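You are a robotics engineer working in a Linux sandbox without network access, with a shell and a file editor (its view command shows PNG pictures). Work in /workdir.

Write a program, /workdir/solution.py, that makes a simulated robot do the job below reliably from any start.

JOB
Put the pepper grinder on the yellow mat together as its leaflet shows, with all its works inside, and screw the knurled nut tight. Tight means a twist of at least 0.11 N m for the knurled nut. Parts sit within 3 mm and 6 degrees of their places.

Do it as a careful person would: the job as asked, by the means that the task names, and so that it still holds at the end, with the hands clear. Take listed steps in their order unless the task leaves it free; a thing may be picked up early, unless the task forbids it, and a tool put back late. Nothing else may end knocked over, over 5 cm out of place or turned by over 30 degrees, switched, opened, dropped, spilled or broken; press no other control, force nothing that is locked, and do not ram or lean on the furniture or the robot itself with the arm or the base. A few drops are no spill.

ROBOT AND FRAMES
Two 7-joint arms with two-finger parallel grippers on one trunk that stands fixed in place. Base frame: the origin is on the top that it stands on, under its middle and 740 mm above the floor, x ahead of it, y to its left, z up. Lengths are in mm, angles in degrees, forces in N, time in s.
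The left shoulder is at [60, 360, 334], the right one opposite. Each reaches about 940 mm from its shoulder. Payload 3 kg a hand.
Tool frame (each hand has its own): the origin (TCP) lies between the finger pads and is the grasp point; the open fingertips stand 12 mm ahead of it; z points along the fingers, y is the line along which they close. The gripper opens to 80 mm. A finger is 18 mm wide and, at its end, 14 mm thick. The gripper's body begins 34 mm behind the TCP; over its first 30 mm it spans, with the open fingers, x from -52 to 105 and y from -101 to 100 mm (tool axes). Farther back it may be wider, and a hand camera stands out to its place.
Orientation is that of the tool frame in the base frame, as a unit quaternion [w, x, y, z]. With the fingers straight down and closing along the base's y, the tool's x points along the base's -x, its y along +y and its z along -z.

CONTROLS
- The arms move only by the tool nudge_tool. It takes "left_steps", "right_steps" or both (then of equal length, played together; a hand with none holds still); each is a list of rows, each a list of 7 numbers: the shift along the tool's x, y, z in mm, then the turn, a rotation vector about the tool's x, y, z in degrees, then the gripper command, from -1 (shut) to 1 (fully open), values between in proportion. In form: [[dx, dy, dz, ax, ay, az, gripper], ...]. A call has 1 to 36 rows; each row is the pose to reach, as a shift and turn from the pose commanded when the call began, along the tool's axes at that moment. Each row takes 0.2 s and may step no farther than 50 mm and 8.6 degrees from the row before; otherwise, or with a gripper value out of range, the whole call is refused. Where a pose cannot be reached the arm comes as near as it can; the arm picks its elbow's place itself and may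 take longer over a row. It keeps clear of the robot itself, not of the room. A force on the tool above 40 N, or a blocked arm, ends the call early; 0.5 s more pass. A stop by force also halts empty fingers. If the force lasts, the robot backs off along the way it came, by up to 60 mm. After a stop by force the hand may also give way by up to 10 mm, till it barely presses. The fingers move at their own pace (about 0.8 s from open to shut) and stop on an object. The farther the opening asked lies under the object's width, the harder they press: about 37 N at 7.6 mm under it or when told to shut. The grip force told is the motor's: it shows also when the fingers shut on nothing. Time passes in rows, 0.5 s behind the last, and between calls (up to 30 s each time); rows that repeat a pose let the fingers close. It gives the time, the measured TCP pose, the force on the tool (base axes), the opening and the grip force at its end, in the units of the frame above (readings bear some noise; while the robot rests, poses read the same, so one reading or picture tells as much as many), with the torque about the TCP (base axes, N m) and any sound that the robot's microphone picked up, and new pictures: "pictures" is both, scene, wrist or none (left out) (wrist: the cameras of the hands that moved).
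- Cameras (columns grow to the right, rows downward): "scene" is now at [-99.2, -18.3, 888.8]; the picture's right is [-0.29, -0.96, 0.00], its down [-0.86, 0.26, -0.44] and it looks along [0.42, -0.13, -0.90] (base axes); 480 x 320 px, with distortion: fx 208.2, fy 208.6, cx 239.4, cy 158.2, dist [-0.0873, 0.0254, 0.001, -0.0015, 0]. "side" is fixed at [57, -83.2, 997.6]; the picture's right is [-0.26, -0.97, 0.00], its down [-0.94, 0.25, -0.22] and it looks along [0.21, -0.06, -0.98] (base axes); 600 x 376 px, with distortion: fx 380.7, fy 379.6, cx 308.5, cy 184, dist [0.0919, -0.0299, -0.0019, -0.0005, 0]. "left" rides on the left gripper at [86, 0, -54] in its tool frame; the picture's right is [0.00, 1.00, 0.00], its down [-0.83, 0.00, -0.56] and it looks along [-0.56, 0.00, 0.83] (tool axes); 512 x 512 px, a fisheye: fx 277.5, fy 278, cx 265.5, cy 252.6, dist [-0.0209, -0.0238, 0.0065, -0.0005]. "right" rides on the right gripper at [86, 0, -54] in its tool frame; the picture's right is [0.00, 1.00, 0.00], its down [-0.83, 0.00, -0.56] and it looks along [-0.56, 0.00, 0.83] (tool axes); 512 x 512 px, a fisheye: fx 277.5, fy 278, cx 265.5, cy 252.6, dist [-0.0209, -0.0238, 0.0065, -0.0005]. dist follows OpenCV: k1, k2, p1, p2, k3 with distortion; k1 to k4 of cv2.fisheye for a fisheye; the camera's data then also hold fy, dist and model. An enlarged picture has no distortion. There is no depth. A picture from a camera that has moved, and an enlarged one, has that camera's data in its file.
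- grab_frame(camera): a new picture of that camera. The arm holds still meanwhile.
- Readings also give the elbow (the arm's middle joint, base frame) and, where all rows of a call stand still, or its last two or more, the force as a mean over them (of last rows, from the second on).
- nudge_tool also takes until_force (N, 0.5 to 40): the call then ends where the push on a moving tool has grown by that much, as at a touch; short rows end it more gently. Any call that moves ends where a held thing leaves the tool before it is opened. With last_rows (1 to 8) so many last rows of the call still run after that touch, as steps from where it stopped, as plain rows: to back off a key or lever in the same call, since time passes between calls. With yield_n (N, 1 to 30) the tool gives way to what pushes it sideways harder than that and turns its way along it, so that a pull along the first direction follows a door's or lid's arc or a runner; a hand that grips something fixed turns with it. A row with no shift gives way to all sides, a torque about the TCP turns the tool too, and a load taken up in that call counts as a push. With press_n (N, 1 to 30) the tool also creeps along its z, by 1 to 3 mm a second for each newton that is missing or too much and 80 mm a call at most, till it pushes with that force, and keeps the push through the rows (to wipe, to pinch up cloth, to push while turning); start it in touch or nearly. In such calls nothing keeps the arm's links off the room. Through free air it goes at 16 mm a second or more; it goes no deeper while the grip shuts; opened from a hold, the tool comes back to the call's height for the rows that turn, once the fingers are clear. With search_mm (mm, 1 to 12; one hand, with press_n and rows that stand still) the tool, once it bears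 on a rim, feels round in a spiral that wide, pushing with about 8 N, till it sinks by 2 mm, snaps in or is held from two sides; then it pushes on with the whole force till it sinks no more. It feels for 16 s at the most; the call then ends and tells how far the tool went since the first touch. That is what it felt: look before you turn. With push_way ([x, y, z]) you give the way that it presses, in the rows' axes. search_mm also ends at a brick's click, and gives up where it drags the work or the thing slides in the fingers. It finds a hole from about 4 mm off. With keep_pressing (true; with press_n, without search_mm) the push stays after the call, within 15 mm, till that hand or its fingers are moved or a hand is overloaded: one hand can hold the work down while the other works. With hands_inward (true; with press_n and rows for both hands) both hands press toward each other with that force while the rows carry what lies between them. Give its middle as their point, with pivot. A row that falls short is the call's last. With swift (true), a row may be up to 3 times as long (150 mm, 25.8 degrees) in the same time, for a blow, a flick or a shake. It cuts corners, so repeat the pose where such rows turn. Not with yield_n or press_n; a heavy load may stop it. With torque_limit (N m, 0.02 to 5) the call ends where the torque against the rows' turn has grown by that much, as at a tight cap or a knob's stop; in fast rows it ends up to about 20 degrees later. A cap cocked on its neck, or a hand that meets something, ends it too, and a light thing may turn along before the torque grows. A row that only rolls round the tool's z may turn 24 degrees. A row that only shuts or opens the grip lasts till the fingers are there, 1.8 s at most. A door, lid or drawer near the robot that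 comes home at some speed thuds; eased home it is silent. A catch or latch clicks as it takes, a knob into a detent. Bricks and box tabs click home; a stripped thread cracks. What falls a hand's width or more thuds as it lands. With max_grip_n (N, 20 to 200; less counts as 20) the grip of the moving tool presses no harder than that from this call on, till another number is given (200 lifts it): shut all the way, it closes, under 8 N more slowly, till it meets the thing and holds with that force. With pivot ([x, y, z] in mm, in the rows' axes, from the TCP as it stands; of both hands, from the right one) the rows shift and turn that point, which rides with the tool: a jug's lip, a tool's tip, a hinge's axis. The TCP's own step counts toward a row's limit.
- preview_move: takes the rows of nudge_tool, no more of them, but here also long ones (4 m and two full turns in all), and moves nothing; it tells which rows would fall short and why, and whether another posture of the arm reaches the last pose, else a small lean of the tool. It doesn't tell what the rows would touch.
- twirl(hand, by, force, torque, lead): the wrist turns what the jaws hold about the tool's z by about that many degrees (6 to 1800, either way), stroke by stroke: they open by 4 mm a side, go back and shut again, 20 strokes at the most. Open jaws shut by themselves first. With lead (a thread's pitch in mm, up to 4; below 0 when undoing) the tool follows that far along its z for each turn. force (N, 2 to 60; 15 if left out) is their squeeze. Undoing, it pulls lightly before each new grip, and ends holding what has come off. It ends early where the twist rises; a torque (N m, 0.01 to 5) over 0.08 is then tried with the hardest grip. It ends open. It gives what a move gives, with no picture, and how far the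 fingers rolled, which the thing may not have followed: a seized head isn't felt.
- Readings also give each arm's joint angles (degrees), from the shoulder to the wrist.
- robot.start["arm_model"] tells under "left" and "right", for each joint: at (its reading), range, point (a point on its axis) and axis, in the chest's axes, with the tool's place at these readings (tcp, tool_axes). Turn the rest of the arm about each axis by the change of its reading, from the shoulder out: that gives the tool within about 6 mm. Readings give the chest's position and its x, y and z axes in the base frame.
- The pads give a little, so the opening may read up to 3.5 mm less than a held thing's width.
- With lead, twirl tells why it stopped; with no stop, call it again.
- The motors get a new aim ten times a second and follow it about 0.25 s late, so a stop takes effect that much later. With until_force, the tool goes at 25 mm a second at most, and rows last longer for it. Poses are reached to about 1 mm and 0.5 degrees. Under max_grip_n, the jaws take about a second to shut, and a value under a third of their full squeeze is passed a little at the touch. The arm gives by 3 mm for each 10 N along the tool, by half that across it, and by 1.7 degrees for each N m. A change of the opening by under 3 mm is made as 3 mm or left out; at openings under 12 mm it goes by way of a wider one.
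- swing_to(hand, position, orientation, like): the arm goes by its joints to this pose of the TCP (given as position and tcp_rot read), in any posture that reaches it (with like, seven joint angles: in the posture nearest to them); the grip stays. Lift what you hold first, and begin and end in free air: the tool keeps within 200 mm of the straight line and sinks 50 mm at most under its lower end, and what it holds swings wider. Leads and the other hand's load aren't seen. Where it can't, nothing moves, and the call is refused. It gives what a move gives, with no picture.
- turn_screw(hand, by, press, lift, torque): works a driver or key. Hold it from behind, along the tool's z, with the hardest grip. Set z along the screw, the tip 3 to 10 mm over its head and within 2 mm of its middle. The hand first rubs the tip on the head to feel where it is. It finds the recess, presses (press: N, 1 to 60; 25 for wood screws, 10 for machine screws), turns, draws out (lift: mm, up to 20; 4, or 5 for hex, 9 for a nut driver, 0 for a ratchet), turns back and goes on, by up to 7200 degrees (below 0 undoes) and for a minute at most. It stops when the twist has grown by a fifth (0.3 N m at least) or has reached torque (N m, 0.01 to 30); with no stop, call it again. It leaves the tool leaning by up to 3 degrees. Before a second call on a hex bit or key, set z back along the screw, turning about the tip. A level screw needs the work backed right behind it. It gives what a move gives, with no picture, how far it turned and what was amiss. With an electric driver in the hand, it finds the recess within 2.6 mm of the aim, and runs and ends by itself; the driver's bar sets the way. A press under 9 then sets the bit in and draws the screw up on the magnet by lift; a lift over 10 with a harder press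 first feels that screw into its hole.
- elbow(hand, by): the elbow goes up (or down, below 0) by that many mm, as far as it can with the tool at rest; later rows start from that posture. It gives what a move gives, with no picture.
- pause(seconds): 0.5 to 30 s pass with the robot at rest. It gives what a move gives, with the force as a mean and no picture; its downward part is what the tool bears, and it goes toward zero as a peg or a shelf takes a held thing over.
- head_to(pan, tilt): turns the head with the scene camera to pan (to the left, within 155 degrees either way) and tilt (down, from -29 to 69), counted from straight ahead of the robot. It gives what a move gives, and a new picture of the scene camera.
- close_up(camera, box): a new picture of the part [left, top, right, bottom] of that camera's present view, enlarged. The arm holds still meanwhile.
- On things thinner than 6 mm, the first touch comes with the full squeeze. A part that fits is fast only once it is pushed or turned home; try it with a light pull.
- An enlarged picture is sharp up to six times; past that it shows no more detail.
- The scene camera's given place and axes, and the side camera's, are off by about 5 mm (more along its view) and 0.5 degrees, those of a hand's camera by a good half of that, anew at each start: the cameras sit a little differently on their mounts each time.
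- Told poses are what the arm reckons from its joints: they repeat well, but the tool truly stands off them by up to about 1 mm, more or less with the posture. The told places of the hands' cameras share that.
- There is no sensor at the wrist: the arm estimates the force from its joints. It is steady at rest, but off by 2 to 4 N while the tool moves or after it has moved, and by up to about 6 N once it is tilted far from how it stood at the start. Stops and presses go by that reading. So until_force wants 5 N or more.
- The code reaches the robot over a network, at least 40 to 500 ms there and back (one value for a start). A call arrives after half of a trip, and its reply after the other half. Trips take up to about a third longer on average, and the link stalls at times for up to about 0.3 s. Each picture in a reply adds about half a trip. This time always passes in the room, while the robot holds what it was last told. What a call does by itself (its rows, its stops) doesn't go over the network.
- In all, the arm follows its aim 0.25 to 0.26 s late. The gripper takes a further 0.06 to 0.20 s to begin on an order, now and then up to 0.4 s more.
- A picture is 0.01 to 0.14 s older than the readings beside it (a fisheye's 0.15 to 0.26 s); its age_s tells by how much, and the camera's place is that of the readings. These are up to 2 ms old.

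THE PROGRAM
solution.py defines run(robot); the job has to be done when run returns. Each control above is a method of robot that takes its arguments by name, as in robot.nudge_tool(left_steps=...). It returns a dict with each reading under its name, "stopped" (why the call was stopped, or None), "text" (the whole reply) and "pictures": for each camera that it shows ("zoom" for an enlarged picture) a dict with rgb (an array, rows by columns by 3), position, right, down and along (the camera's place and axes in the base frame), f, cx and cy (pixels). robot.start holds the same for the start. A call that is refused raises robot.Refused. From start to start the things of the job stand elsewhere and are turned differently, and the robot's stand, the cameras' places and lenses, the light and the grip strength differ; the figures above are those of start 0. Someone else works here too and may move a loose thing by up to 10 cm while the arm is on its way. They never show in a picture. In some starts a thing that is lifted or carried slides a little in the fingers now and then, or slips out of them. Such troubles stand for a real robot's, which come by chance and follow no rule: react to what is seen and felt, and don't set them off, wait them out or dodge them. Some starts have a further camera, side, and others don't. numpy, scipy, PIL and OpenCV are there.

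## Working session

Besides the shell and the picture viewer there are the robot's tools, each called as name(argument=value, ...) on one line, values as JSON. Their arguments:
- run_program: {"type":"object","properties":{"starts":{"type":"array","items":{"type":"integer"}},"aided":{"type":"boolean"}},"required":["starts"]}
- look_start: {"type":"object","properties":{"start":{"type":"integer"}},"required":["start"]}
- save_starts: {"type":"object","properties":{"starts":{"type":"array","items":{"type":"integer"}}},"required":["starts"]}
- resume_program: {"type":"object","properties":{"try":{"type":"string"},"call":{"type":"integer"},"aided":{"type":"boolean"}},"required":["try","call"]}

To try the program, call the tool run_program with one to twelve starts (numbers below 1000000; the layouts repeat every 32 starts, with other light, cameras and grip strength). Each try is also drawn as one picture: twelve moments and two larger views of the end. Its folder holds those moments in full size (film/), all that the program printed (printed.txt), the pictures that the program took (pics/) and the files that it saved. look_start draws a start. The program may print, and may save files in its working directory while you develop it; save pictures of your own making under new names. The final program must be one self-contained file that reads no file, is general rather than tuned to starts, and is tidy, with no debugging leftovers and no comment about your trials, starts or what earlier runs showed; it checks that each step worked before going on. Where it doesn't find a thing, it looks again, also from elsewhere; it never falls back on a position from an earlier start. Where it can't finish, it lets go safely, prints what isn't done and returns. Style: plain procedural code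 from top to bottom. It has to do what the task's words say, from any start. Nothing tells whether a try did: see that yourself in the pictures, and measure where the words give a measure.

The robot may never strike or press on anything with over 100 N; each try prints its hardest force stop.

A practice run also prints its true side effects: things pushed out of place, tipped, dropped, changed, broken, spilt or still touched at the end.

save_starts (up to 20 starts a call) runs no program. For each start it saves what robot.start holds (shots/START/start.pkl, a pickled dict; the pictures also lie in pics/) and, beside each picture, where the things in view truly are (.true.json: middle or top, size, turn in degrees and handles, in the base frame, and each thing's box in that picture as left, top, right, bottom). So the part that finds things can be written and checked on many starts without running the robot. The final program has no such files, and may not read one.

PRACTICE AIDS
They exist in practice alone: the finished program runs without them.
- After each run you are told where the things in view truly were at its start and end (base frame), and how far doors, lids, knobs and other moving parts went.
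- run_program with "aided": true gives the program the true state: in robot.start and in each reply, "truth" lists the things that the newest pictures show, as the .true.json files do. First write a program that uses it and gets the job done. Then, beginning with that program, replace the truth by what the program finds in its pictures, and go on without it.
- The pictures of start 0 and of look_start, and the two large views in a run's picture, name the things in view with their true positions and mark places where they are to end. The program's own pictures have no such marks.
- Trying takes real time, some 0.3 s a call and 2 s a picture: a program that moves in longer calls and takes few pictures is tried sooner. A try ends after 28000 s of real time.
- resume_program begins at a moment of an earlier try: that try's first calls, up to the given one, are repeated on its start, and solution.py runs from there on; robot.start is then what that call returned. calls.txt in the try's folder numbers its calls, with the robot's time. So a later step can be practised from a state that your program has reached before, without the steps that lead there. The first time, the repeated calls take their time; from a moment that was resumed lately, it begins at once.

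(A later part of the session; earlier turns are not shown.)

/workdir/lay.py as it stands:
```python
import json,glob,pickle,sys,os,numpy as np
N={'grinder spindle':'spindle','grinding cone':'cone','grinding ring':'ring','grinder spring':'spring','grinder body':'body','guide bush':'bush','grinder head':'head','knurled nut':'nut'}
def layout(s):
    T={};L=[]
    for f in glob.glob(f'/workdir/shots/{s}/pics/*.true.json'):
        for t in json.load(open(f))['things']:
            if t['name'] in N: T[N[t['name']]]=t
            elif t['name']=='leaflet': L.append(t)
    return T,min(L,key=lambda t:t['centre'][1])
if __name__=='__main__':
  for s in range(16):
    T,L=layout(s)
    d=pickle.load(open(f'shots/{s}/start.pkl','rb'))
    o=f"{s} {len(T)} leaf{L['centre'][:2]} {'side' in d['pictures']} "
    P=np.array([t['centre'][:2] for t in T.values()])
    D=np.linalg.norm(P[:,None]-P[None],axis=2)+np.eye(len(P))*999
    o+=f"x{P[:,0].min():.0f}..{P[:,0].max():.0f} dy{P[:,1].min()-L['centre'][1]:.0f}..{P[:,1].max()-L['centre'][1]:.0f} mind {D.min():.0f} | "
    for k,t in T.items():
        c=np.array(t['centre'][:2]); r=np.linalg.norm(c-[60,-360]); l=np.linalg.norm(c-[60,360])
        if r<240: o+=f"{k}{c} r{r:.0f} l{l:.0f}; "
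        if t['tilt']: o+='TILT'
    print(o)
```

```bash
cd /workdir && cat src/20_move.py src/30_fit.py src/40_find.py
```

```text
# ---------------------------------------------------------------- moving the arms

def take_readings(job, reply):
    for arm in job.arms.values():
        if arm.name + "_position" in reply:
            arm.position = np.array(reply[arm.name + "_position"], float)
            arm.measured_rot = Rot.from_quat(np.roll(reply[arm.name + "_tcp_rot"], -1)).as_matrix()
            arm.joints = np.array(reply[arm.name + "_joint angles"], float)
            arm.force = np.array(reply[arm.name + "_ft_force"], float)
            arm.torque = np.array(reply[arm.name + "_wrist_torque"], float)
            arm.opening = reply[arm.name + "_opening"]
    return reply


def make_job(robot):
    """The state that the steps share. An arm's aim and rot are its commanded pose."""
    start = robot.start
    job = SimpleNamespace(robot=robot, arms={}, places={}, clutter=[], done=[], mat=None, leaflet_x=np.inf)
    for name in ("right", "left"):
        model = {key: np.array(value, float) for key, value in start["arm_model"][name].items()}
        chest, chest_axes = np.array(start["chest position"], float), np.array(start["chest axes"], float).T
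        job.arms[name] = SimpleNamespace(name=name, model=model, chest=chest, chest_axes=chest_axes, jaws=80.0, load=None,
                                         shoulder=chest + chest_axes @ model["point"][0], lens=start["pictures"][name],
                                         mount=np.zeros(6), way=None)
    take_readings(job, start)
    for arm in job.arms.values():
        arm.aim, arm.rot = arm.position, arm.measured_rot
    return job


def row_to(arm, position, rot):
    turn = Rot.from_matrix(arm.rot.T @ rot).as_rotvec(degrees=True)
    return [*map(float, (position - arm.aim) @ arm.rot), *map(float, turn), float(arm.jaws / 40 - 1)]


def mind_load(arm, reply):
    if arm.load is not None and (arm.opening < arm.load.width - 4 or "left the tool" in str(reply["stopped"])):
        name, arm.load = arm.load.name, None
        raise Retry(f"the {name} slipped out of the fingers")


def play(job, arm, rows, position, rot, **options):
    """Plays rows that end at this pose. Tells whether the tool got there, give or take the arm's yield."""
    begin = arm.aim
    reply = take_readings(job, job.robot.nudge_tool(**{arm.name + "_steps": rows}, **options))
    near = np.linalg.norm(arm.position - position) < 5 + 0.4 * np.linalg.norm(arm.force)
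    arrived = near and not reply["stopped"] and Rot.from_matrix(rot.T @ arm.measured_rot).magnitude() < 0.05
    if arrived:
        arm.aim, arm.rot = position, rot
    else:
        line = position - begin
        arm.aim = begin + line * np.dot(arm.position - begin, line) / max(np.dot(line, line), 1e-6)
        if np.linalg.norm(arm.aim - arm.position) > 3 or Rot.from_matrix(arm.rot.T @ arm.measured_rot).magnitude() > 0.015:
            arm.aim, arm.rot = arm.position, arm.measured_rot
    mind_load(arm, reply)
    return arrived


def slide(job, arm, position, rot=None, step=30, **options):
    """Moves the tool along a straight line. Tells whether it got there."""
    position, rot = np.array(position, float), arm.rot if rot is None else rot
    last = np.array(row_to(arm, position, rot))
    count = int(np.clip(np.ceil(max(np.linalg.norm(last[:3]) / step, np.linalg.norm(last[3:6]) / 7)), 1, 36))
    rows = [[*map(float, last[:6] * (k + 1) / count), float(last[6])] for k in range(count)]
    return play(job, arm, rows, position, rot, **options)


def wind(job, arm, centre, by, sink=0.0, step=8):
    """Turns the hand clockwise about the upright line through centre, and sinks it on the way."""
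    rows = []
    for share in np.linspace(0, 1, int(np.ceil(abs(by) / step)) + 1)[1:]:
        position = centre + spin(-by * share) @ (arm.aim - centre) - sink * share * UP
        rows.append(row_to(arm, position, arm.rot))
        rows[-1][3:6] = map(float, -by * share * arm.rot[2])
    return play(job, arm, rows, position, spin(-by) @ arm.rot)


def set_jaws(job, arm, opening, **options):
    arm.jaws = float(np.clip(opening, 0, 80))
    play(job, arm, [row_to(arm, arm.aim, arm.rot)] * 2, arm.aim, arm.rot, **options)


def in_reach(job, arm, path):
    """Asks the robot whether the tool can follow a path from where it stands."""
    rows = [row_to(arm, position, arm.rot) for position in path]
    return "fall short" not in job.robot.preview_move(**{arm.name + "_steps": rows})["text"]


def swing(job, arm, position, rot, posture):
    """Goes by the joints to a pose in free air. Tells whether it got there."""
    orientation = np.roll(Rot.from_matrix(rot).as_quat(), 1)
    try:
        reply = job.robot.swing_to(hand=arm.name, position=[*map(float, position)], orientation=[*map(float, orientation)],
                                   like=[*map(float, posture)])
    except job.robot.Refused:
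        return False
    take_readings(job, reply)
    arrived = np.linalg.norm(arm.position - position) < 5 and Rot.from_matrix(rot.T @ arm.measured_rot).magnitude() < 0.04
    arm.aim, arm.rot = (np.array(position, float), rot) if arrived else (arm.position, arm.measured_rot)
    mind_load(arm, reply)
    return arrived


def enter(job, arm, ways):
    """Goes to the start of the first of these ways that the robot itself finds in reach. Tells whether there was one."""
    leave(job, arm)
    for way in ways[:8]:
        if swing(job, arm, way.path[0], way.rot, way.posture) and in_reach(job, arm, way.path[1:]):
            arm.way = way
            return True
    return False


def leave(job, arm):
    """Goes straight up and then back to the start of the way that the arm is on."""
    if arm.way is not None:
        if arm.aim[2] < arm.way.path[5][2] - 1:
            slide(job, arm, [*arm.aim[:2], arm.way.path[5][2]], step=15)
        slide(job, arm, arm.way.path[0])
        arm.way = None


def go_to(job, arm, poses):
    """Goes to the easiest of these poses in free air. Tells whether one was in reach."""
    leave(job, arm)
    index, tracks, strains = follow(arm, np.array([[place] for place, _ in poses], float), np.array([rot for _, rot in poses]))
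    return any(swing(job, arm, *poses[index[k]], tracks[k, 0]) for k in np.argsort(strains)[:6])


# ---------------------------------------------------------------- fitting a part to pictures

def mounted(view, mount):
    """Place and axes of a hand camera, corrected by how it sits on its mount."""
    return view.position + mount[:3] @ view.axes, Rot.from_rotvec(mount[3:], degrees=True).as_matrix() @ view.axes


def project(view, mount, points):
    position, axes = mounted(view, mount)
    seen = (points - position) @ axes.T
    return seen[..., :2] / seen[..., 2:] * view.f + view.centre


def segment(start, end, count):
    share = (np.arange(count)[:, None] + 1) / (count + 1)
    return start + share * (np.array(end) - start), np.tile(np.array(end) - start, (count, 1))


def silhouette(profile, to_pixels):
    """Points and directions along the outline of a round part, leaving out hollow flanks."""
    cloud = np.vstack([circle(radius, height, 72) for radius, height in profile])
    pixels = to_pixels(cloud)
    order = cv2.convexHull(pixels.astype(np.float32), returnPoints=False)[:, 0]
    order = np.append(order, order[0])
    length = np.append(0, np.cumsum(np.linalg.norm(np.diff(pixels[order], axis=0), axis=1)))
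    at = np.linspace(0, length[-1], 90, endpoint=False)
    k = np.searchsorted(length, at, side="right") - 1
    along = cloud[order[k + 1]] - cloud[order[k]]
    points = cloud[order[k]] + along * ((at - length[k]) / (length[k + 1] - length[k]))[:, None]
    solid = np.abs(along[:, 2]) < 25
    return points[solid], along[solid], pixels[order]


def edges(name, pose, view, mount):
    """Points (in the part's frame) on the edges that a view shows of a part, and their normals in the picture."""
    shape, rot = SHAPES[name], turn_of(pose[3:])
    to_pixels = lambda points: project(view, mount, points @ rot.T + pose[:3])
    eye = (mounted(view, mount)[0] - pose[:3]) @ rot
    points, along, hull = silhouette(shape["profile"], to_pixels)
    pieces = [(points, along)]
    for radius, height in shape["rims"]:
        rim = circle(radius, height, 40)
        pieces.append((rim, np.cross([0, 0, 1], rim)))
    if "square" in shape:
        half, height = shape["square"]
        pieces += [segment([*CORNERS[k] * half, height], [*CORNERS[k - 1] * half, height], 10) for k in range(4)]
    if name == "spindle":
        lower = [silhouette([(FOOT_RADIUS, 0.3), (FOOT_RADIUS, FOOT_HEIGHT)], to_pixels)[:2]]
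        for k in range(4):
            corner, neighbour = CORNERS[k] * SHAFT_HALF, CORNERS[k - 1] * SHAFT_HALF
            lower.append(segment([*corner, SHOULDER], [*neighbour, SHOULDER], 10))
            if (CORNERS[k] * eye[:2] > SHAFT_HALF).any():
                lower.append(segment([*corner, SHOULDER], [*corner, SHOULDER - 24], 16))
        for points, along in lower:
            free = [cv2.pointPolygonTest(hull.astype(np.float32), tuple(p), True) < -2 for p in to_pixels(points)]
            pieces.append((points[free], along[free]))
    points, along = (np.vstack(column) for column in zip(*pieces))
    pixels = to_pixels(points)
    step = to_pixels(points + along * 0.01) - pixels
    normals = step[:, ::-1] * [1, -1] / np.linalg.norm(step, axis=1, keepdims=True)
    inside = ((pixels > 6) & (pixels < np.array(view.rgb.shape[1::-1]) - 7)).all(1)
    return points[inside], normals[inside]


def make_view(picture):
    rgb = picture["rgb"].astype(np.float32)
    smooth = cv2.GaussianBlur(np.sqrt(rgb + 12), (0, 0), 1.1)
    slopes = [cv2.Sobel(smooth, cv2.CV_32F, *order, ksize=3) / 8 for order in ((1, 0), (0, 1))]
    grain = np.median(np.sqrt((slopes[0] ** 2 + slopes[1] ** 2).sum(2)))
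    return SimpleNamespace(rgb=rgb, slopes=[slope / grain for slope in slopes], f=picture["f"],
                           position=np.array(picture["position"]), centre=np.array([picture["cx"], picture["cy"]]),
                           axes=np.array([picture["right"], picture["down"], picture["along"]]))


def contrast(view, pixels, normals):
    """Slope of the colours across and along edges at these pixels, in units of the picture's grain."""
    u, v = (np.ascontiguousarray(pixels[..., k], np.float32) for k in (0, 1))
    du, dv = (cv2.remap(slope, u, v, cv2.INTER_LINEAR) for slope in view.slopes)
    nu, nv = normals[:, None, None, 0], normals[:, None, None, 1]
    return np.linalg.norm(du * nu + dv * nv, axis=2), np.linalg.norm(du * nv - dv * nu, axis=2)


def find_edges(view, pixels, normals, reach):
    """How far along each normal the clearest near edge lies, and how sure that is (0 to 1)."""
    offsets = np.arange(-reach - 1, reach + 1.01, 0.5)
    across, along = contrast(view, pixels[:, None] + offsets[:, None] * normals[:, None], normals)
    middle = across[:, 1:-1]
    sure = np.clip((middle - 1.5 * along[:, 1:-1] - 1) / 4, 0, None)
    merit = ((middle > across[:, :-2]) & (middle >= across[:, 2:])) * np.sqrt(np.minimum(sure, 4))
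    best = (merit * np.exp(-(offsets[1:-1] / reach) ** 2 * 1.5)).argmax(1)
    rows = np.arange(len(pixels))
    before, peak, after = (across[rows, best + k] for k in range(3))
    between = np.clip((after - before) / (2 * (2 * peak - before - after) + 1e-6), -1, 1)
    return offsets[best + 1] + between / 2, np.minimum(merit[rows, best], 1) ** 2


def best_shift(view, pixels, normals, reach):
    """The shift of a whole outline, in pixels, that lays it best on the picture's edges."""
    steps = np.arange(-reach, reach + 1, 2.0)
    shifts = np.stack(np.meshgrid(steps, steps), -1).reshape(-1, 2)
    across, along = contrast(view, pixels[:, None] + shifts, normals)
    score = np.clip((across - 1.5 * along - 1) / 6, 0, 1).mean(0).reshape(len(steps), -1)
    return shifts[cv2.GaussianBlur(score.astype(np.float32), (0, 0), 1.0).argmax()]


def fit(name, views, pose, doubt, mount, mount_doubt=0.0):
    """Fits a part's pose (x, y, z of its foot, two leans, yaw) to the edges in some views.

    The doubts are standard deviations of the guesses. Returns the pose, the mount, the share of the part's edges
    that was found in each view, and the pose's remaining doubt.
    """
    guess = np.concatenate([pose, mount, np.zeros(2 * len(views))])
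    scales = [view.f / ((pose[:3] + [0, 0, SHAPES[name]["profile"][-1][1]] - view.position) @ view.axes[2]) for view in views]
    spread = np.concatenate([doubt, np.ones(6) * mount_doubt, np.repeat(scales, 2) * 0.1]) + 1e-6
    state = guess.copy()

    def pixels_of(state, k, points):
        return project(views[k], state[6:12], points @ turn_of(state[3:6]).T + state[:3]) + state[12 + 2 * k:14 + 2 * k]

    for round_, reach in enumerate((10, 10, 7, 5, 4, 3, 3, 3)):
        normal_matrix, pull, found = np.diag(spread ** -2.0), (guess - state) / spread ** 2, []
        for k, view in enumerate(views):
            points, normals = edges(name, state[:6], view, state[6:12])
            if len(points) < 10:
                found.append(0.0)
                continue
            pixels = pixels_of(state, k, points)
            shift = np.zeros(2)
            if round_ == 0:
                shift = best_shift(view, pixels, normals, min(80, int(2.5 * scales[k] * np.hypot(spread[:2].max(), spread[6]))))
            miss, sure = find_edges(view, pixels + shift, normals, reach)
            weight = sure / (1 + (miss / (0.35 * reach)) ** 2) / (2.0 * (1 + reach / 3)) ** 2
            slope = np.zeros((len(points), len(state)))
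            for i in [*range(12), 12 + 2 * k, 13 + 2 * k]:
                slope[:, i] = ((pixels_of(state + 0.01 * np.eye(len(state))[i], k, points) - pixels) * normals).sum(1) / 0.01
            normal_matrix += slope.T @ (slope * weight[:, None])
            pull += slope.T @ (weight * (miss + normals @ shift))
            found.append(float(np.mean(sure * (np.abs(miss) < 2))))
        state = state + np.linalg.solve(normal_matrix, pull)
    return SimpleNamespace(pose=state[:6], mount=state[6:12], found=np.array(found), shifts=state[12:].reshape(-1, 2),
                           doubt=np.sqrt(np.diag(np.linalg.inv(normal_matrix)))[:6])


def camera_of(arm):
    """Where a hand's camera is told to be."""
    return SimpleNamespace(position=arm.position + arm.rot @ CAMERA_PLACE, axes=CAMERA_AXES @ arm.rot.T)


def fisheye_pixels(lens, position, axes, points):
    seen = (points - position) @ axes.T
    off = np.maximum(np.hypot(seen[..., 0], seen[..., 1]), 1e-9)
    angle = np.arctan2(off, seen[..., 2])
    bent = angle * (1 + sum(k * angle ** (2 * i + 2) for i, k in enumerate(lens["dist"])))
    return seen[..., :2] * (bent / off)[..., None] * [lens["f"], lens["fy"]] + [lens["cx"], lens["cy"]]


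def close_look(job, arm, points):
    """An enlarged picture that shows these points."""
    pixels = fisheye_pixels(arm.lens, *mounted(camera_of(arm), arm.mount), points)
    half = np.clip(np.ptp(pixels, axis=0).max() / 2 + 12, 43, 200)
    middle = np.clip((pixels.min(0) + pixels.max(0)) / 2, half, 511 - half)
    box = [int(round(edge)) for edge in (*(middle - half), *(middle + half))]
    return make_view(job.robot.close_up(camera=arm.name, box=box)["pictures"]["zoom"])


# ---------------------------------------------------------------- finding the mat

def picture_pixels(picture, points):
    """Where points appear in a whole picture of any camera."""
    position, axes = np.array(picture["position"]), np.array([picture["right"], picture["down"], picture["along"]])
    if picture["model"] == "fisheye":
        return fisheye_pixels(picture, position, axes, points)
    seen = (points - position) @ axes.T
    lens = np.array([[picture["f"], 0, picture["cx"]], [0, picture["fy"], picture["cy"]], [0, 0, 1]])
    pixels = cv2.projectPoints(seen.reshape(-1, 3), np.zeros(3), np.zeros(3), lens, np.array(picture["dist"]))[0]
    return np.where(np.hypot(seen[..., :1], seen[..., 1:2]) < 1.7 * seen[..., 2:], pixels.reshape(*points.shape[:-1], 2), -9)


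def mat_outline(pictures):
    """The corners of the largest yellow patch on the table, or None."""
    ground = np.stack(np.meshgrid(np.arange(0, 760, 4.0), np.arange(-860, 860, 4.0), [0.0]), -1)[:, :, 0]
    yellow = np.zeros(ground.shape[:2], np.uint8)
    for picture in pictures:
        plan = cv2.remap(picture["rgb"], picture_pixels(picture, ground).astype(np.float32), None, cv2.INTER_LINEAR)
        yellow |= cv2.inRange(cv2.cvtColor(cv2.blur(plan, (3, 3)), cv2.COLOR_RGB2HSV), (12, 120, 35), (36, 255, 255))
    count, labels, stats, _ = cv2.connectedComponentsWithStats(cv2.morphologyEx(yellow, cv2.MORPH_OPEN, np.ones((5, 5))))
    if count < 2 or stats[1:, cv2.CC_STAT_AREA].max() < 1500:
        return None
    patch = ground[labels == 1 + stats[1:, cv2.CC_STAT_AREA].argmax(), :2]
    return cv2.boxPoints(cv2.minAreaRect(patch.astype(np.float32)))


def find_mat(job):
    job.mat = mat_outline([job.robot.start["pictures"]["scene"]])
    for pan in (-40, 0, 40, -70, 70):
        if job.mat is None:
            job.mat = mat_outline([job.robot.head_to(pan=pan, tilt=60)["pictures"]["scene"]])
    if job.mat is None:
        raise GiveUp("there is no yellow mat to be seen")


def choose_arm(job):
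    """Parks the arm that is farther from the mat and returns the other."""
    arm, idle = sorted(job.arms.values(), key=lambda arm: abs(arm.shoulder[1] - job.mat[:, 1].mean()))
    slide(job, idle, [*idle.aim[:2], 420], until_force=15)
    go_to(job, idle, [([350, idle.shoulder[1], 420], tool_axes(0))])
    slide(job, arm, [*arm.aim[:2], 380], until_force=15)
    return arm


def calibrate(job, arm):
    """Measures the spindle from three sides, and with it how the hand's camera sits on its mount."""
    spindle, views = job.places["spindle"], []
    for yaw in (-60, 40, 140):
        ways = []
        for turn in (0, -20, 20, -40, 40):
            rot = tool_axes(yaw + turn)
            place = spindle[:3] + 185 * UP - 62 * rot[:, 0]
            ways.append(SimpleNamespace(path=way_down(arm, [place], rot, FREE_AIR + 30), rot=rot, cost=abs(turn) / 20))
        if enter(job, arm, rank(job, arm, ways, hand_boxes(80), obstacles(job))):
            slide(job, arm, arm.way.path[5], until_force=12)
            views.append(close_look(job, arm, np.vstack([circle(36, 0, 8), circle(16, TIP, 8)]) + spindle[:3]))
    if len(views) < 2:
        raise GiveUp("the spindle is out of reach")
    seen = fit("spindle", views, spindle, [2, 2, 0.01, 0.01, 0.01, 3], arm.mount, np.array([3, 3, 3, 0.4, 0.4, 0.4]))
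    seen = fit("spindle", views, seen.pose, [1, 1, 0.01, 0.01, 0.01, 3], seen.mount, np.array([1, 1, 1, 0.3, 0.3, 0.3]))
    if seen.found.min() < 0.5:
        raise Retry("the spindle is not where it was")
    arm.mount, job.places["spindle"] = seen.mount, seen.pose
    print('DBG mount', arm.mount)
```

```bash
cd /workdir && cat src/50_hand.py src/60_nut.py src/80_main.py
```

```text
# ---------------------------------------------------------------- taking and setting down

def look_at(job, arm, name, pose, doubt):
    """Fits a part to one new picture of it."""
    return fit(name, [close_look(job, arm, surface(name, pose))], pose, doubt, arm.mount)


def load_pose(arm):
    return pose_of(arm.position + arm.rot @ arm.load.foot, arm.rot @ arm.load.rot)


def hold(arm, name, pose):
    """Notes how a part sits in the hand."""
    arm.load = SimpleNamespace(name=name, width=arm.opening, foot=(pose[:3] - arm.position) @ arm.rot,
                               rot=arm.rot.T @ turn_of(pose[3:]))


def loaded_boxes(arm):
    points = surface(arm.load.name, pose_of(arm.load.foot, arm.load.rot))
    return np.vstack([hand_boxes(WIDTH[arm.load.name] + JAW_ROOM), [[points.min(0), points.max(0)]]])


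def check_load(job, arm):
    """Sees how the part sits in the hand now."""
    hold(arm, arm.load.name, look_at(job, arm, arm.load.name, load_pose(arm), [1.5, 1.5, 2, 2, 2, 4]).pose)


def grip_place(name, pose, rot):
    """Where the TCP goes to grip a part."""
    return pose[:3] + (FINGERTIPS[name] + 12 / -rot[2, 2]) * UP


def grips(job, arm, name, leans):
    """Ways down to a part on the table, the best first."""
    pose = job.places[name]
    yaws = pose[5] + np.arange(0, 360, 90 if name == "spindle" else 15)
    ways = []
    for lean in leans:
        for yaw in yaws:
            rot = tool_axes(yaw, lean)
            place = grip_place(name, pose, rot)
            path = way_down(arm, np.linspace(place + 70 * UP, place, 5), rot, FREE_AIR + place[2])
            ways.append(SimpleNamespace(path=path, rot=rot, lean=lean, cost=abs(lean) / 12))
    return rank(job, arm, ways, hand_boxes(WIDTH[name] + JAW_ROOM), obstacles(job, [name]))


def take(job, arm, name, ways):
    """Grips a part on the table and lifts it into free air. Tells whether one of the ways was in reach."""
    if not enter(job, arm, ways):
        return False
    arm.jaws = WIDTH[name] + JAW_ROOM
    slide(job, arm, arm.way.path[5], until_force=12)
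    seen = look_at(job, arm, name, job.places[name], [2, 2, 0.5, 0.01, 0.01, 3])
    if seen.found[0] < 0.35:
        raise Retry(f"the {name} is not where it was")
    job.places[name] = seen.pose
    place = grip_place(name, seen.pose, arm.rot)
    slide(job, arm, place + 45 * UP)
    if not slide(job, arm, place, step=5, until_force=8):
        raise Retry(f"the fingers met something on the way to the {name}")
    set_jaws(job, arm, 0, max_grip_n=GRIP)
    if abs(arm.opening - WIDTH[name] + 1) > 3.5:
        set_jaws(job, arm, WIDTH[name] + JAW_ROOM)
        raise Retry(f"the fingers didn't shut on the {name}")
    pose = job.places.pop(name)
    pose[:3] += arm.rot[:, 1] * np.dot(arm.position - pose[:3], arm.rot[:, 1])
    hold(arm, name, pose)
    leave(job, arm)
    check_load(job, arm)
    return True


def upright(arm):
    """The tool's orientation that is nearest to its present one and has the load upright."""
    pose = load_pose(arm)
    return turn_of([pose[3], pose[4], 0]).T @ arm.rot


def handiness(job, arm, spots):
    """How good places on the table are to work at: over 0 well on the mat, in easy reach and clear of the leaflet."""
    inside = np.array([cv2.pointPolygonTest(job.mat, tuple(map(float, spot[:2])), True) for spot in spots])
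    reach = np.linalg.norm(spots[:, :2] - arm.shoulder[:2], axis=1)
    return np.min([inside - 28, reach - 280, 680 - reach, job.leaflet_x - 40 - spots[:, 0]], axis=0)


def free_spots(job, arm):
    """Roomy places on the mat, the best first."""
    low, high = job.mat.min(0), job.mat.max(0)
    spots = np.array([[x, y, 0.3] for x in np.arange(low[0], high[0], 20) for y in np.arange(low[1], high[1], 20)])
    points = obstacles(job)[::3]
    room = (np.linalg.norm(spots[:, None, :2] - points[:, :2], axis=2) + 25 * (points[:, 2] < 40)).min(1)
    merit = np.minimum(room, 130) + np.minimum(handiness(job, arm, spots), 50)
    return [spots[k] for k in np.argsort(-merit) if room[k] > 60 and handiness(job, arm, spots[k:k + 1])[0] > 0]


def set_down(job, arm):
    """Stands the part in the hand on a free spot of the mat."""
    name = arm.load.name
    for spot in free_spots(job, arm)[:20:2]:
        ways = []
        for turn in range(0, 360, 15):
            rot = spin(turn) @ upright(arm)
            place = spot - rot @ arm.load.foot
            path = way_down(arm, np.linspace(place + 70 * UP, place, 5), rot, FREE_AIR + place[2])
            ways.append(SimpleNamespace(path=path, rot=rot, cost=0.0))
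        if enter(job, arm, rank(job, arm, ways, loaded_boxes(arm), obstacles(job))):
            break
    else:
        raise GiveUp(f"there is no room to set the {name} down")
    slide(job, arm, arm.way.path[5], until_force=12)
    check_load(job, arm)
    slide(job, arm, spot + 8 * UP - upright(arm) @ arm.load.foot, upright(arm), step=10, until_force=8)
    slide(job, arm, spot - 2 * UP - arm.rot @ arm.load.foot, step=2, until_force=6)
    job.places[name] = np.array([*load_pose(arm)[:2], spot[2], 0, 0, load_pose(arm)[5]])
    let_go(job, arm)
    leave(job, arm)


def let_go(job, arm):
    name, arm.load = arm.load.name, None
    set_jaws(job, arm, WIDTH[name] + JAW_ROOM)


def bring_to_hand(job, arm, name):
    """Moves a part to a free and handy spot; if it is hemmed in, moves its nearest tall neighbour instead."""
    tall = [other for other in ("body", "head", "spindle") if other != name and other not in job.done[1:]
            and (other != "spindle" or len(job.done) < 2)]
    tall.sort(key=lambda other: np.linalg.norm(job.places[other][:2] - job.places[name][:2]))
    for mover in [name] + tall:
        if take(job, arm, mover, grips(job, arm, mover, (0, -12, 12, -25, 25, -40))):
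            return set_down(job, arm)
    raise GiveUp(f"the {name} is out of reach")


# ---------------------------------------------------------------- putting the parts on the spindle

def spindle_tip(job):
    pose = job.places["spindle"]
    return pose[:3] + turn_of(pose[3:])[:, 2] * TIP


def seated_pose(job, name):
    spindle = job.places["spindle"]
    return np.array([*spindle[:2], spindle[2] + SEAT[name], 0, 0, spindle[5]])


def move_grinder(job, pose):
    """Notes a new place of the spindle, and of all that is on it."""
    job.places["spindle"] = pose
    job.places.update({name: seated_pose(job, name) for name in job.done[1:]})


def look_at_spindle(job, arm, stops):
    """Measures the spindle's tip anew, from these places of the hand."""
    spindle, views = job.places["spindle"] * [1, 1, 0, 0, 0, 1] + [0, 0, 0.3, 0, 0, 0], []
    for stop in stops:
        slide(job, arm, stop, until_force=12)
        views.append(close_look(job, arm, column(9, 112, 136) + spindle[:3]))
    seen = fit("spindle", views, spindle, [1.5, 1.5, 0.7, 0.1, 0.1, 2], arm.mount)
    if seen.found.min() < 0.3:
        raise Retry("the spindle is not where it was")
    move_grinder(job, seen.pose)


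def over_grinder(job, arm, lowest):
    """Brings the empty hand upright over the grinder, on a way that leads down to this height."""
    spindle, ways = job.places["spindle"], []
    for yaw in spindle[5] + np.arange(0, 360, 90):
        rot = tool_axes(yaw)
        stops = [spindle[:3] + 165 * UP + 20 * rot[:, 0], spindle[:3] + 165 * UP, spindle[:3] + lowest * UP]
        ways.append(SimpleNamespace(path=way_down(arm, stops, rot, FREE_AIR + 15), rot=rot, cost=0.0))
    if not enter(job, arm, rank(job, arm, ways, hand_boxes(80), obstacles(job, list(SHAPES)))):
        raise GiveUp("the grinder is out of reach")
    arm.jaws = 80


def is_seated(job, arm, name, slack=3.0):
    """Looks whether a part sits in its place on the spindle."""
    over_grinder(job, arm, 160)
    look_at_spindle(job, arm, arm.way.path[5:6])
    pose = seated_pose(job, name)
    seen = look_at(job, arm, name, pose, [0.5, 0.5, 3, 1.5, 1.5, 3])
    return seen.found[0] > 0.3 and abs(seen.pose[2] - pose[2]) < slack


def press_bush(job, arm):
    """Presses the guide bush home with the fingertips on either side of the shaft; twisting it centres the body."""
    home = SEAT["bush"] + size_of("bush")[1] + 12
    over_grinder(job, arm, home)
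    look_at_spindle(job, arm, arm.way.path[5:7])
    home = job.places["spindle"][:3] + home * UP
    set_jaws(job, arm, 14)
    slide(job, arm, home + 12 * UP, step=4, until_force=10)
    slide(job, arm, home + 2 * UP, step=1.5)
    for force in (7, 10, 20, 26, 32):
        slide(job, arm, [*home[:2], arm.position[2] - force / STIFFNESS - 1], step=1.5)
        print('DBG press', force, arm.position[2] - home[2], arm.force)
        if force >= 20 and arm.position[2] < home[2] + 0.9:
            return slide(job, arm, home + 8 * UP, step=3)
        for by in (35, -70, 35):
            wind(job, arm, arm.aim, by)
    raise GiveUp("the guide bush doesn't go home")


def ways_on(job, arm):
    """Ways that carry the load past two places for a look at the spindle, over it, and down as far as the hand can go."""
    name, spindle, tip = arm.load.name, job.places["spindle"], spindle_tip(job)
    keyed = "square" in SHAPES[name]
    turns = spindle[5] - load_pose(arm)[5] + np.arange(0, 360, 90) if keyed else np.arange(0, 360, 20)
    lowest, rot = spindle[:3] + max(SEAT[name], LOWEST.get(name, 0)) * UP, upright(arm)
    shaft = column(3, 100, TIP) + spindle[:3]
    while gap_to_points(lowest - rot @ arm.load.foot, rot, np.array(HAND_BOXES, float), shaft) < 2.5:
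        lowest = lowest + UP
    ways = []
    for turn in turns:
        rot = spin(turn) @ upright(arm)
        over, camera = tip + 15 * UP - rot @ arm.load.foot, rot @ CAMERA_PLACE * [1, 1, 0]
        aside = over - camera * max(1 - 20 / np.linalg.norm(camera), (size_of(name)[0] + 18) / np.linalg.norm(camera))
        stops = [aside - 18 * rot[:, 1], aside + 18 * rot[:, 1], *np.linspace(over, lowest - rot @ arm.load.foot, 4)]
        ways.append(SimpleNamespace(path=way_down(arm, stops, rot, FREE_AIR + over[2] - TIP - 15), rot=rot, cost=0.0,
                                    depth=tip[2] - lowest[2]))
    ways = rank(job, arm, ways, loaded_boxes(arm), obstacles(job, job.done))
    return [way for way in ways if name != "nut" or room_to_wind(arm, way.posture) > 200]


def line_up(job, arm):
    """Brings the load over the spindle's tip, both newly measured. Returns the TCP's place for the load on the tip."""
    look_at_spindle(job, arm, arm.way.path[5:7])
    check_load(job, arm)
    rot = upright(arm)
    if "square" in SHAPES[arm.load.name]:
        rot = spin((job.places["spindle"][5] - load_pose(arm)[5] + 45) % 90 - 45) @ rot
    slide(job, arm, spindle_tip(job) + 12 * UP - rot @ arm.load.foot, rot, until_force=8)
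    return spindle_tip(job) - rot @ arm.load.foot


def thread(job, arm):
    """Threads the load on the spindle, lowers it as far as the hand can go, and lets it slide home."""
    for dx, dy, twist in PROBES:
        aim = line_up(job, arm) + [dx, dy, 0]
        slide(job, arm, aim + 4 * UP, spin(twist) @ arm.rot, until_force=8)
        slide(job, arm, aim - arm.way.depth * UP, step=2.5, until_force=7)
        print('DBG insert', (dx, dy, twist), 'depth', aim[2] - arm.position[2], 'of', arm.way.depth, arm.force)
        if aim[2] - arm.position[2] > arm.way.depth - 2.5:
            return let_go(job, arm)
        slide(job, arm, [*arm.aim[:2], aim[2] + 15], step=5)
    raise GiveUp(f"the {arm.load.name} doesn't go on")


def carry_to_spindle(job, arm, name):
    """Takes a part in a grip that will do at the spindle, and goes to the start of a way there."""
    for _ in range(4):
        if arm.load is None and not take(job, arm, name, grips(job, arm, name, (0,) if name == "nut" else (0, -12, -25, -40))):
            bring_to_hand(job, arm, name)
        elif enter(job, arm, ways_on(job, arm)):
            return
        else:
            set_down(job, arm)
    raise GiveUp(f"the {name} can't be brought to the spindle")


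# ---------------------------------------------------------------- screwing the nut down

def room_to_wind(arm, joints):
    """How far the wrist can still roll clockwise in a posture."""
    low, high = arm.model["range"][6]
    return (high - joints[6] if arm.model["axis"][6] @ arm.model["tool_axes"][2] > 0 else joints[6] - low) - 14


def start_nut(job, arm):
    """Sets the nut in the hand on the spindle's tip and gives it its first turn."""
    aim = line_up(job, arm)
    slide(job, arm, aim + 3 * UP, until_force=8)
    slide(job, arm, aim - 6 * UP, step=1.5, until_force=6)
    print('DBG nut depth', aim[2] - arm.position[2], arm.force)
    slide(job, arm, arm.aim - 1.5 * UP, step=1)
    by = min(room_to_wind(arm, arm.joints), STROKE)
    wind(job, arm, arm.aim + arm.rot @ arm.load.foot, by, by / 360 * PITCH)
    slide(job, arm, [*arm.aim[:2], arm.position[2]])
    job.places["nut"] = load_pose(arm)
    let_go(job, arm)


def look_at_nut(job, arm):
    """Rolls the open hand back for a new stroke and sees where the nut is."""
    slide(job, arm, job.places["nut"][:3] + 15.5 * UP, turn_of(pose_of(arm.aim, -arm.rot)[3:] * [1, 1, 0]).T @ arm.rot)
    if room_to_wind(arm, arm.joints) < STROKE - 5:
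        wind(job, arm, arm.aim, room_to_wind(arm, arm.joints) - STROKE)
    seen = look_at(job, arm, "nut", job.places["nut"] * [1, 1, 1, 0, 0, 0], [1.2, 1.2, 1, 0.1, 0.1, 1])
    if seen.found[0] < 0.3:
        raise Retry("the nut is not on the spindle")
    job.places["spindle"][:2] = seen.pose[:2]
    move_grinder(job, job.places["spindle"])
    job.places["nut"] = seen.pose
    return seen.pose[2] - job.places["spindle"][2]


def twist_felt(job, arm):
    """Winds a whole stroke in short steps; returns the mean twist, from the torque reading and from the wrist's lag."""
    twists = []
    for _ in range(STROKE // 20):
        wind(job, arm, arm.aim, 20, step=5)
        lag = Rot.from_matrix(arm.measured_rot @ arm.rot.T).as_rotvec(degrees=True)[2]
        twists.append((arm.torque[2] + lag / 1.7) / 2)
    print('DBG twist', np.mean(twists), np.array(twists), arm.force)
    return np.mean(twists[3:])


def grip_nut(job, arm, sink):
    """Grips the nut and bears down on it, so that the mat keeps the grinder from turning along."""
    slide(job, arm, job.places["nut"][:3] + 15.5 * UP)
    set_jaws(job, arm, 0, max_grip_n=60)
    if abs(arm.opening - WIDTH["nut"]) > 3.5:
        set_jaws(job, arm, WIDTH["nut"] + JAW_ROOM)
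        raise Retry("the fingers didn't shut on the nut")
    slide(job, arm, arm.aim - sink * UP, step=1.5)


def release_nut(job, arm):
    slide(job, arm, [*arm.aim[:2], arm.position[2] + 0.5], step=3)
    set_jaws(job, arm, WIDTH["nut"] + JAW_ROOM)


def screw_nut(job, arm):
    """Runs the nut down stroke by stroke, then tightens it against the grinder's grip on the mat."""
    for _ in range(10):
        if look_at_nut(job, arm) < SEAT["nut"] + 0.6:
            break
        grip_nut(job, arm, 3.5)
        wind(job, arm, arm.aim, STROKE, STROKE / 360 * PITCH)
        release_nut(job, arm)
    look_at_nut(job, arm)
    idle = twist_felt(job, arm)
    for sink in (12, 12, 12, 14, 16, 16):
        look_at_nut(job, arm)
        grip_nut(job, arm, sink)
        twist = twist_felt(job, arm) - idle
        release_nut(job, arm)
        if twist > TIGHT and look_at_nut(job, arm) < SEAT["nut"] + 2.5:
            return
    raise GiveUp("the knurled nut doesn't get tight")


# ---------------------------------------------------------------- the job

def ready_spindle(job, arm):
    """Has the spindle stand where it can be worked on, and the camera measured."""
    if arm.load is not None:
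        set_down(job, arm)
    for _ in range(3):
        if handiness(job, arm, job.places["spindle"][None])[0] > 0:
            return calibrate(job, arm)
        bring_to_hand(job, arm, "spindle")
    raise GiveUp("the spindle can't be brought to the mat")


def fit_part(job, arm, name):
    carry_to_spindle(job, arm, name)
    if name == "nut":
        start_nut(job, arm)
        return screw_nut(job, arm)
    thread(job, arm)
    if name == "bush":
        press_bush(job, arm)
    if not is_seated(job, arm, name):
        raise Retry(f"the {name} is not in its place")


def work(job, arm):
    look_round(job, arm)
    for name in SHAPES:
        for _ in range(6):
            try:
                if name == "spindle":
                    ready_spindle(job, arm)
                else:
                    fit_part(job, arm, name)
                break
            except Retry as trouble:
                print(f"Looking round again: {trouble}.")
                look_round(job, arm)
        else:
            raise GiveUp(f"the {name} keeps going astray")
        job.done.append(name)
        move_grinder(job, job.places["spindle"])


def run(robot):
    job = make_job(robot)
    try:
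        find_mat(job)
        arm = choose_arm(job)
        work(job, arm)
        leave(job, arm)
        print("The pepper grinder is put together and its nut is tight.")
    except GiveUp as reason:
        print(f"Not finished: {reason}. Not fitted: {', '.join(name for name in SHAPES if name not in job.done)}.")
```

```bash
cd /workdir && cat src/85_dbg.txt src/86_stub.txt src/94_head.txt src/95_x.txt; cat dev.py off.py showlog.py t9.py
```

```text
import pickle,time
import builtins
_LOGF=[]
def print(*a):
    if not _LOGF: _LOGF.append(open('log.txt','w'))
    t=' '.join(map(str,a)); _LOGF[0].write(t+'\n'); _LOGF[0].flush()
    if t.startswith(('Looking','Not fin','The pepper','calls','OUT')): builtins.print(f'[{NOW[0]}]',t[:170])
np.set_printoptions(precision=2,suppress=True,linewidth=200)
N={'grinder spindle':'spindle','grinding cone':'cone','grinding ring':'ring','grinder spring':'spring','grinder body':'body','guide bush':'bush','grinder head':'head','knurled nut':'nut'}
LOG=[]; WASHELD={}; RAW={}; TRUTH={}; NOW=[0,0]
_fit=fit
def fit(name,views,pose,doubt,mount,mount_doubt=0.0,**kw):
    import inspect
    st=[f.function for f in inspect.stack(0)[1:4]]; tag=st[1] if st[0]=='look_at' else st[0]
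    r=_fit(name,views,np.array(pose,float),np.array(doubt,float),mount,mount_doubt,**kw)
    print(f'  [{NOW[0]}] fit {len(LOG)}',tag,name,r.pose,'d',r.pose-pose,'found',r.found,'T',TRUTH.get(name))
    LOG.append(dict(tag=tag,name=name,pics=[dict(rgb=v.rgb.astype('u1'),f=v.f,cx=v.centre[0],cy=v.centre[1],position=v.position,right=v.axes[0],down=v.axes[1],along=v.axes[2]) for v in views],guess=np.array(pose,float),doubt=np.array(doubt,float),md=mount_doubt,mount0=mount,pose=r.pose.copy(),mount=r.mount,shifts=r.shifts,found=r.found,call=NOW[0],truth=TRUTH.get(name)))
    return r
_enter=enter
def enter(job,arm,ways):
    ok=_enter(job,arm,ways); w=arm.way
    if not ok: print(f'  [{NOW[0]}] enter: none of',len(ways))
    else: print(f'  [{NOW[0]}] enter #{[x is w for x in ways].index(True)} of {len(ways)} lean',getattr(w,'lean',''),'cost %.1f gap %.0f'%(w.cost,w.gap),w.path[-1],arm.joints.round())
    return ok
_make_job=make_job; JOB=[]
def make_job(robot):
    JOB.append(_make_job(robot)); return JOB[0]
_run=run
def run(robot):
    instrument(robot)
    try: _run(robot)
    finally: pickle.dump(LOG,open('log.pkl','wb')); print('calls',NOW[0],'cpu',time.process_time())
def instrument(robot):
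    def note(r):
        for t in r.get('truth',[]) or []:
            if t['name'] in N:
                n=N[t['name']]; new=np.array([*t['centre'],t['yaw'],t['tilt']])
                if n in TRUTH and JOB:
                    old=TRUTH[n]; held=any(a.load is not None and a.load.name==n for a in JOB[0].arms.values())
                    if not held and (np.linalg.norm(new[:2]-old[:2])>4 or abs(new[4]-old[4])>3) and not WASHELD.get(n): print(f'  [{NOW[0]}] !! truth moved',n,old,'->',new)
                    WASHELD[n]=held
                TRUTH[n]=new; RAW[n]=t
    note(robot.start)
    for m in ('nudge_tool','twirl','swing_to','preview_move','close_up','grab_frame','pause','head_to','elbow'):
        def wrap(f,m):
            def g(**kw):
                try: r=f(**kw)
                except robot.Refused as e: print(f'  [{NOW[0]}] REFUSED',m,e); raise
                NOW[0]+=1
                note(r)
                ex=[l[:230] for l in r['text'].split('\n') if l and not l.startswith(('left_','right_','chest','head pan','time_s','right joints','left joints'))]
                if m=='preview_move': ex=ex if 'fall short' in r['text'] else []
                if m in('close_up','grab_frame'): ex=[]
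                if ex: print(f'  [{NOW[0]}] >>',m,ex)
                return r
            return g
        setattr(robot,m,wrap(getattr(robot,m),m))
SURV=[]
def look_round(job,arm):
    if arm.load is None: arm.jaws=80.0
    for side in (-1,1):
        mid=job.mat.mean(0)
        go_to(job,arm,[([340,mid[1]+side*65,400],tool_axes(-90*side))])
        if arm.load is None: set_jaws(job,arm,80)
        fish=job.robot.grab_frame(camera=arm.name)['pictures'][arm.name]
        if side==-1 and not SURV:
            print('mat rough',job.mat.round().tolist()); m=mat_outline([fish])
            if m is not None: job.mat=m
            print('mat',job.mat.round().tolist()); job.leaflet_x=job.mat[:,0].max()+15
        tiles=[]
        for x0,x1 in ((60,300),(290,530)):
            for y0,y1 in ((-260,5),(-5,260)):
                tiles.append(close_look(job,arm,np.array([[x,job.mat[:,1].mean()+y,0] for x in (x0,x1) for y in (y0,y1)],float)))
        SURV.append(dict(fish=fish,tiles=[dict(rgb=v.rgb.astype('u1'),f=v.f,cx=v.centre[0],cy=v.centre[1],position=v.position,right=v.axes[0],down=v.axes[1],along=v.axes[2]) for v in tiles],truth=dict(RAW),mat=job.mat,mount=arm.mount,done=list(job.done),position=arm.position,rot=arm.rot))
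        pickle.dump(SURV,open('survey.pkl','wb'))
    print('survey truth',{k:v.tolist() for k,v in TRUTH.items()})
    for n,t in TRUTH.items():
        if n in job.done[1:] or (arm.load is not None and arm.load.name==n): continue
        if t[4]>10 or t[2]>size_of(n)[1]/2+3 or t[2]<0: raise GiveUp(f'stub: {n} lies {RAW[n]}')
        job.places[n]=np.array([*t[:2],0.3,0,0,t[3]])
    move_grinder(job,job.places['spindle'])
def resumed(robot,s,mount):
    robot.start['pictures']=pickle.load(open(f'/workdir/shots/{s}/start.pkl','rb'))['pictures']
    job=make_job(robot); arm=job.arms['right']; arm.mount=np.array(mount,float); job.leaflet_x=515
    return job,arm
def tr(*names): return {k:TRUTH[k].tolist() for k in names if k in TRUTH}
def _run(robot):
    job,arm=resumed(robot,8,[-0.34,0.92,3.57,-0.05,0,0]); arm.jaws=14
    foot=np.array([343.66,-638.31,0.4]); home=109.8
    arm.aim=foot+(home+10)*UP; print(arm.position,arm.joints)
    def show(tag): print(tag,'z-home %.1f'%(arm.position[2]-0.4-home),arm.position[:2],arm.force,arm.torque,tr('spindle','body','bush'))
    show('start')
    slide(job,arm,foot+(home+1)*UP,step=1.5); show('touch')
    for by in (40,-80,80,-40):
        wind(job,arm,arm.aim,by); show(f'wind {by}')
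    slide(job,arm,foot+(home-2)*UP,step=1.5); show('more')
    for by in (40,-80,80,-40):
        wind(job,arm,arm.aim,by); show(f'wind {by}')
    slide(job,arm,foot+(home-8)*UP,step=1.5); show('press')
    for by in (20,-40,20):
        wind(job,arm,arm.aim,by); show(f'wind {by}')
    slide(job,arm,foot+(home+30)*UP,step=4); 
    look_at(job,arm,'bush',np.array([*foot[:2],88,0,0,0]),[1,1,2,3,3,1]); show('end')
import glob,pickle,time,sys,os
for _f in sorted(glob.glob('/workdir/src/[0-8]*.py')): exec(compile(open(_f).read(),_f,'exec'))
np.set_printoptions(precision=2,suppress=True,linewidth=170)
def draw(name,pose,view,mount,shift=(0,0),gam=0.75,label=None,**kw):
    im=(255*(view.rgb/255)**gam).astype('u1').copy()
    pts,n=edges(name,pose,view,mount,**kw)
    if len(pts):
      px=project(view,mount,pts@turn_of(pose[3:]).T+pose[:3])+shift
      miss,sure=find_edges(view,px,n,3)
      for p,m,s in zip(px,miss,sure):
        cv2.circle(im,(int(p[0]*16),int(p[1]*16)),20,(0,255,0) if s>0.5 and abs(m)<2 else (255,0,0),-1,cv2.LINE_AA,4)
    if label: cv2.putText(im,label,(5,22),0,0.7,(255,0,255),2)
    return im
def sheet(ims,cols,size=None,out='/workdir/m.png'):
    if size: ims=[cv2.resize(i,(size,size*i.shape[0]//i.shape[1]),interpolation=cv2.INTER_AREA) for i in ims]
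    ims=list(ims)+[ims[0]*0]*(-len(ims)%cols)
    cv2.imwrite(out,np.vstack([np.hstack(ims[i:i+cols]) for i in range(0,len(ims),cols)])[...,::-1])
from dev import *
from lay import layout
def offline(s):
    st=pickle.load(open(f'/workdir/shots/{s}/start.pkl','rb'))
    job=make_job(SimpleNamespace(start=st)); T,L=layout(s)
    job.places={n:np.array([*t['centre'][:2],0.3,0,0,t['yaw']]) for n,t in T.items()}
    job.leaflet_x=512; y=L['centre'][1]
    job.mat=np.array([[202,y-214],[498,y-214],[498,y+214],[202,y+214]],'f4')
    return job,job.arms['right']
from dev import *
L=pickle.load(open(sys.argv[1]+'/log.pkl','rb')); tags=sys.argv[2].split(',') if len(sys.argv)>2 else None
ims=[draw(l['name'],l['pose'],make_view(p),l['mount'],l['shifts'][k],label=f"{i} {l['tag']} {l['name']}") for i,l in enumerate(L) if not tags or l['tag'] in tags or str(i) in tags for k,p in enumerate(l['pics'])]
c=min(len(ims),6 if len(ims)>12 else 4); sheet(ims,c,min(512,1700//c))
from dev import *
def sal(pic,ground):
    plan=cv2.remap(pic['rgb'],picture_pixels(pic,ground).astype('f4'),None,cv2.INTER_LINEAR)
    g=cv2.GaussianBlur(np.log(plan.astype('f4')+25),(0,0),0.9)
    gx,gy=cv2.Sobel(g,5,1,0)/8,cv2.Sobel(g,5,0,1)/8
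    n=np.sqrt((gx**2+gy**2).sum(2,keepdims=True)); w=1/np.maximum(n,0.05)*0.05
    gx*=w;gy*=w
    a,b,c=(cv2.GaussianBlur(x.sum(2),(0,0),5) for x in (gx*gx,gy*gy,gx*gy))
    return np.sqrt(np.maximum((a+b)/2-np.sqrt((a-b)**2/4+c*c),0))/0.05,plan
ims=[]
for run in sorted(glob.glob('runs/02[46]_*')):
    S=pickle.load(open(run+'/survey.pkl','rb'))[-2:]
    y0=S[0]['mat'][:,1].mean()
    ground=np.stack(np.meshgrid(np.arange(0,560,2.0),np.arange(y0-280,y0+340,2.0),[9.0]),-1)[:,:,0]
    (a,pa),(b,pb)=sal(S[0]['fish'],ground),sal(S[1]['fish'],ground)
    s=np.sqrt(a*b); s=np.minimum(s,1.5*np.minimum(a,b))
    o=run+' '
    for n,t in S[1]['truth'].items():
        d=np.linalg.norm(ground[...,:2]-t['centre'][:2],axis=2); o+=f"{n} {s[d<25].max():.2f} "
    print(o,'median %.3f'%np.median(s))
    ims.append(np.hstack([(pa//2+pb//2),np.repeat(np.clip(s*600,0,255).astype('u1')[...,None],3,2)]))
sheet(ims[:12],3)
```

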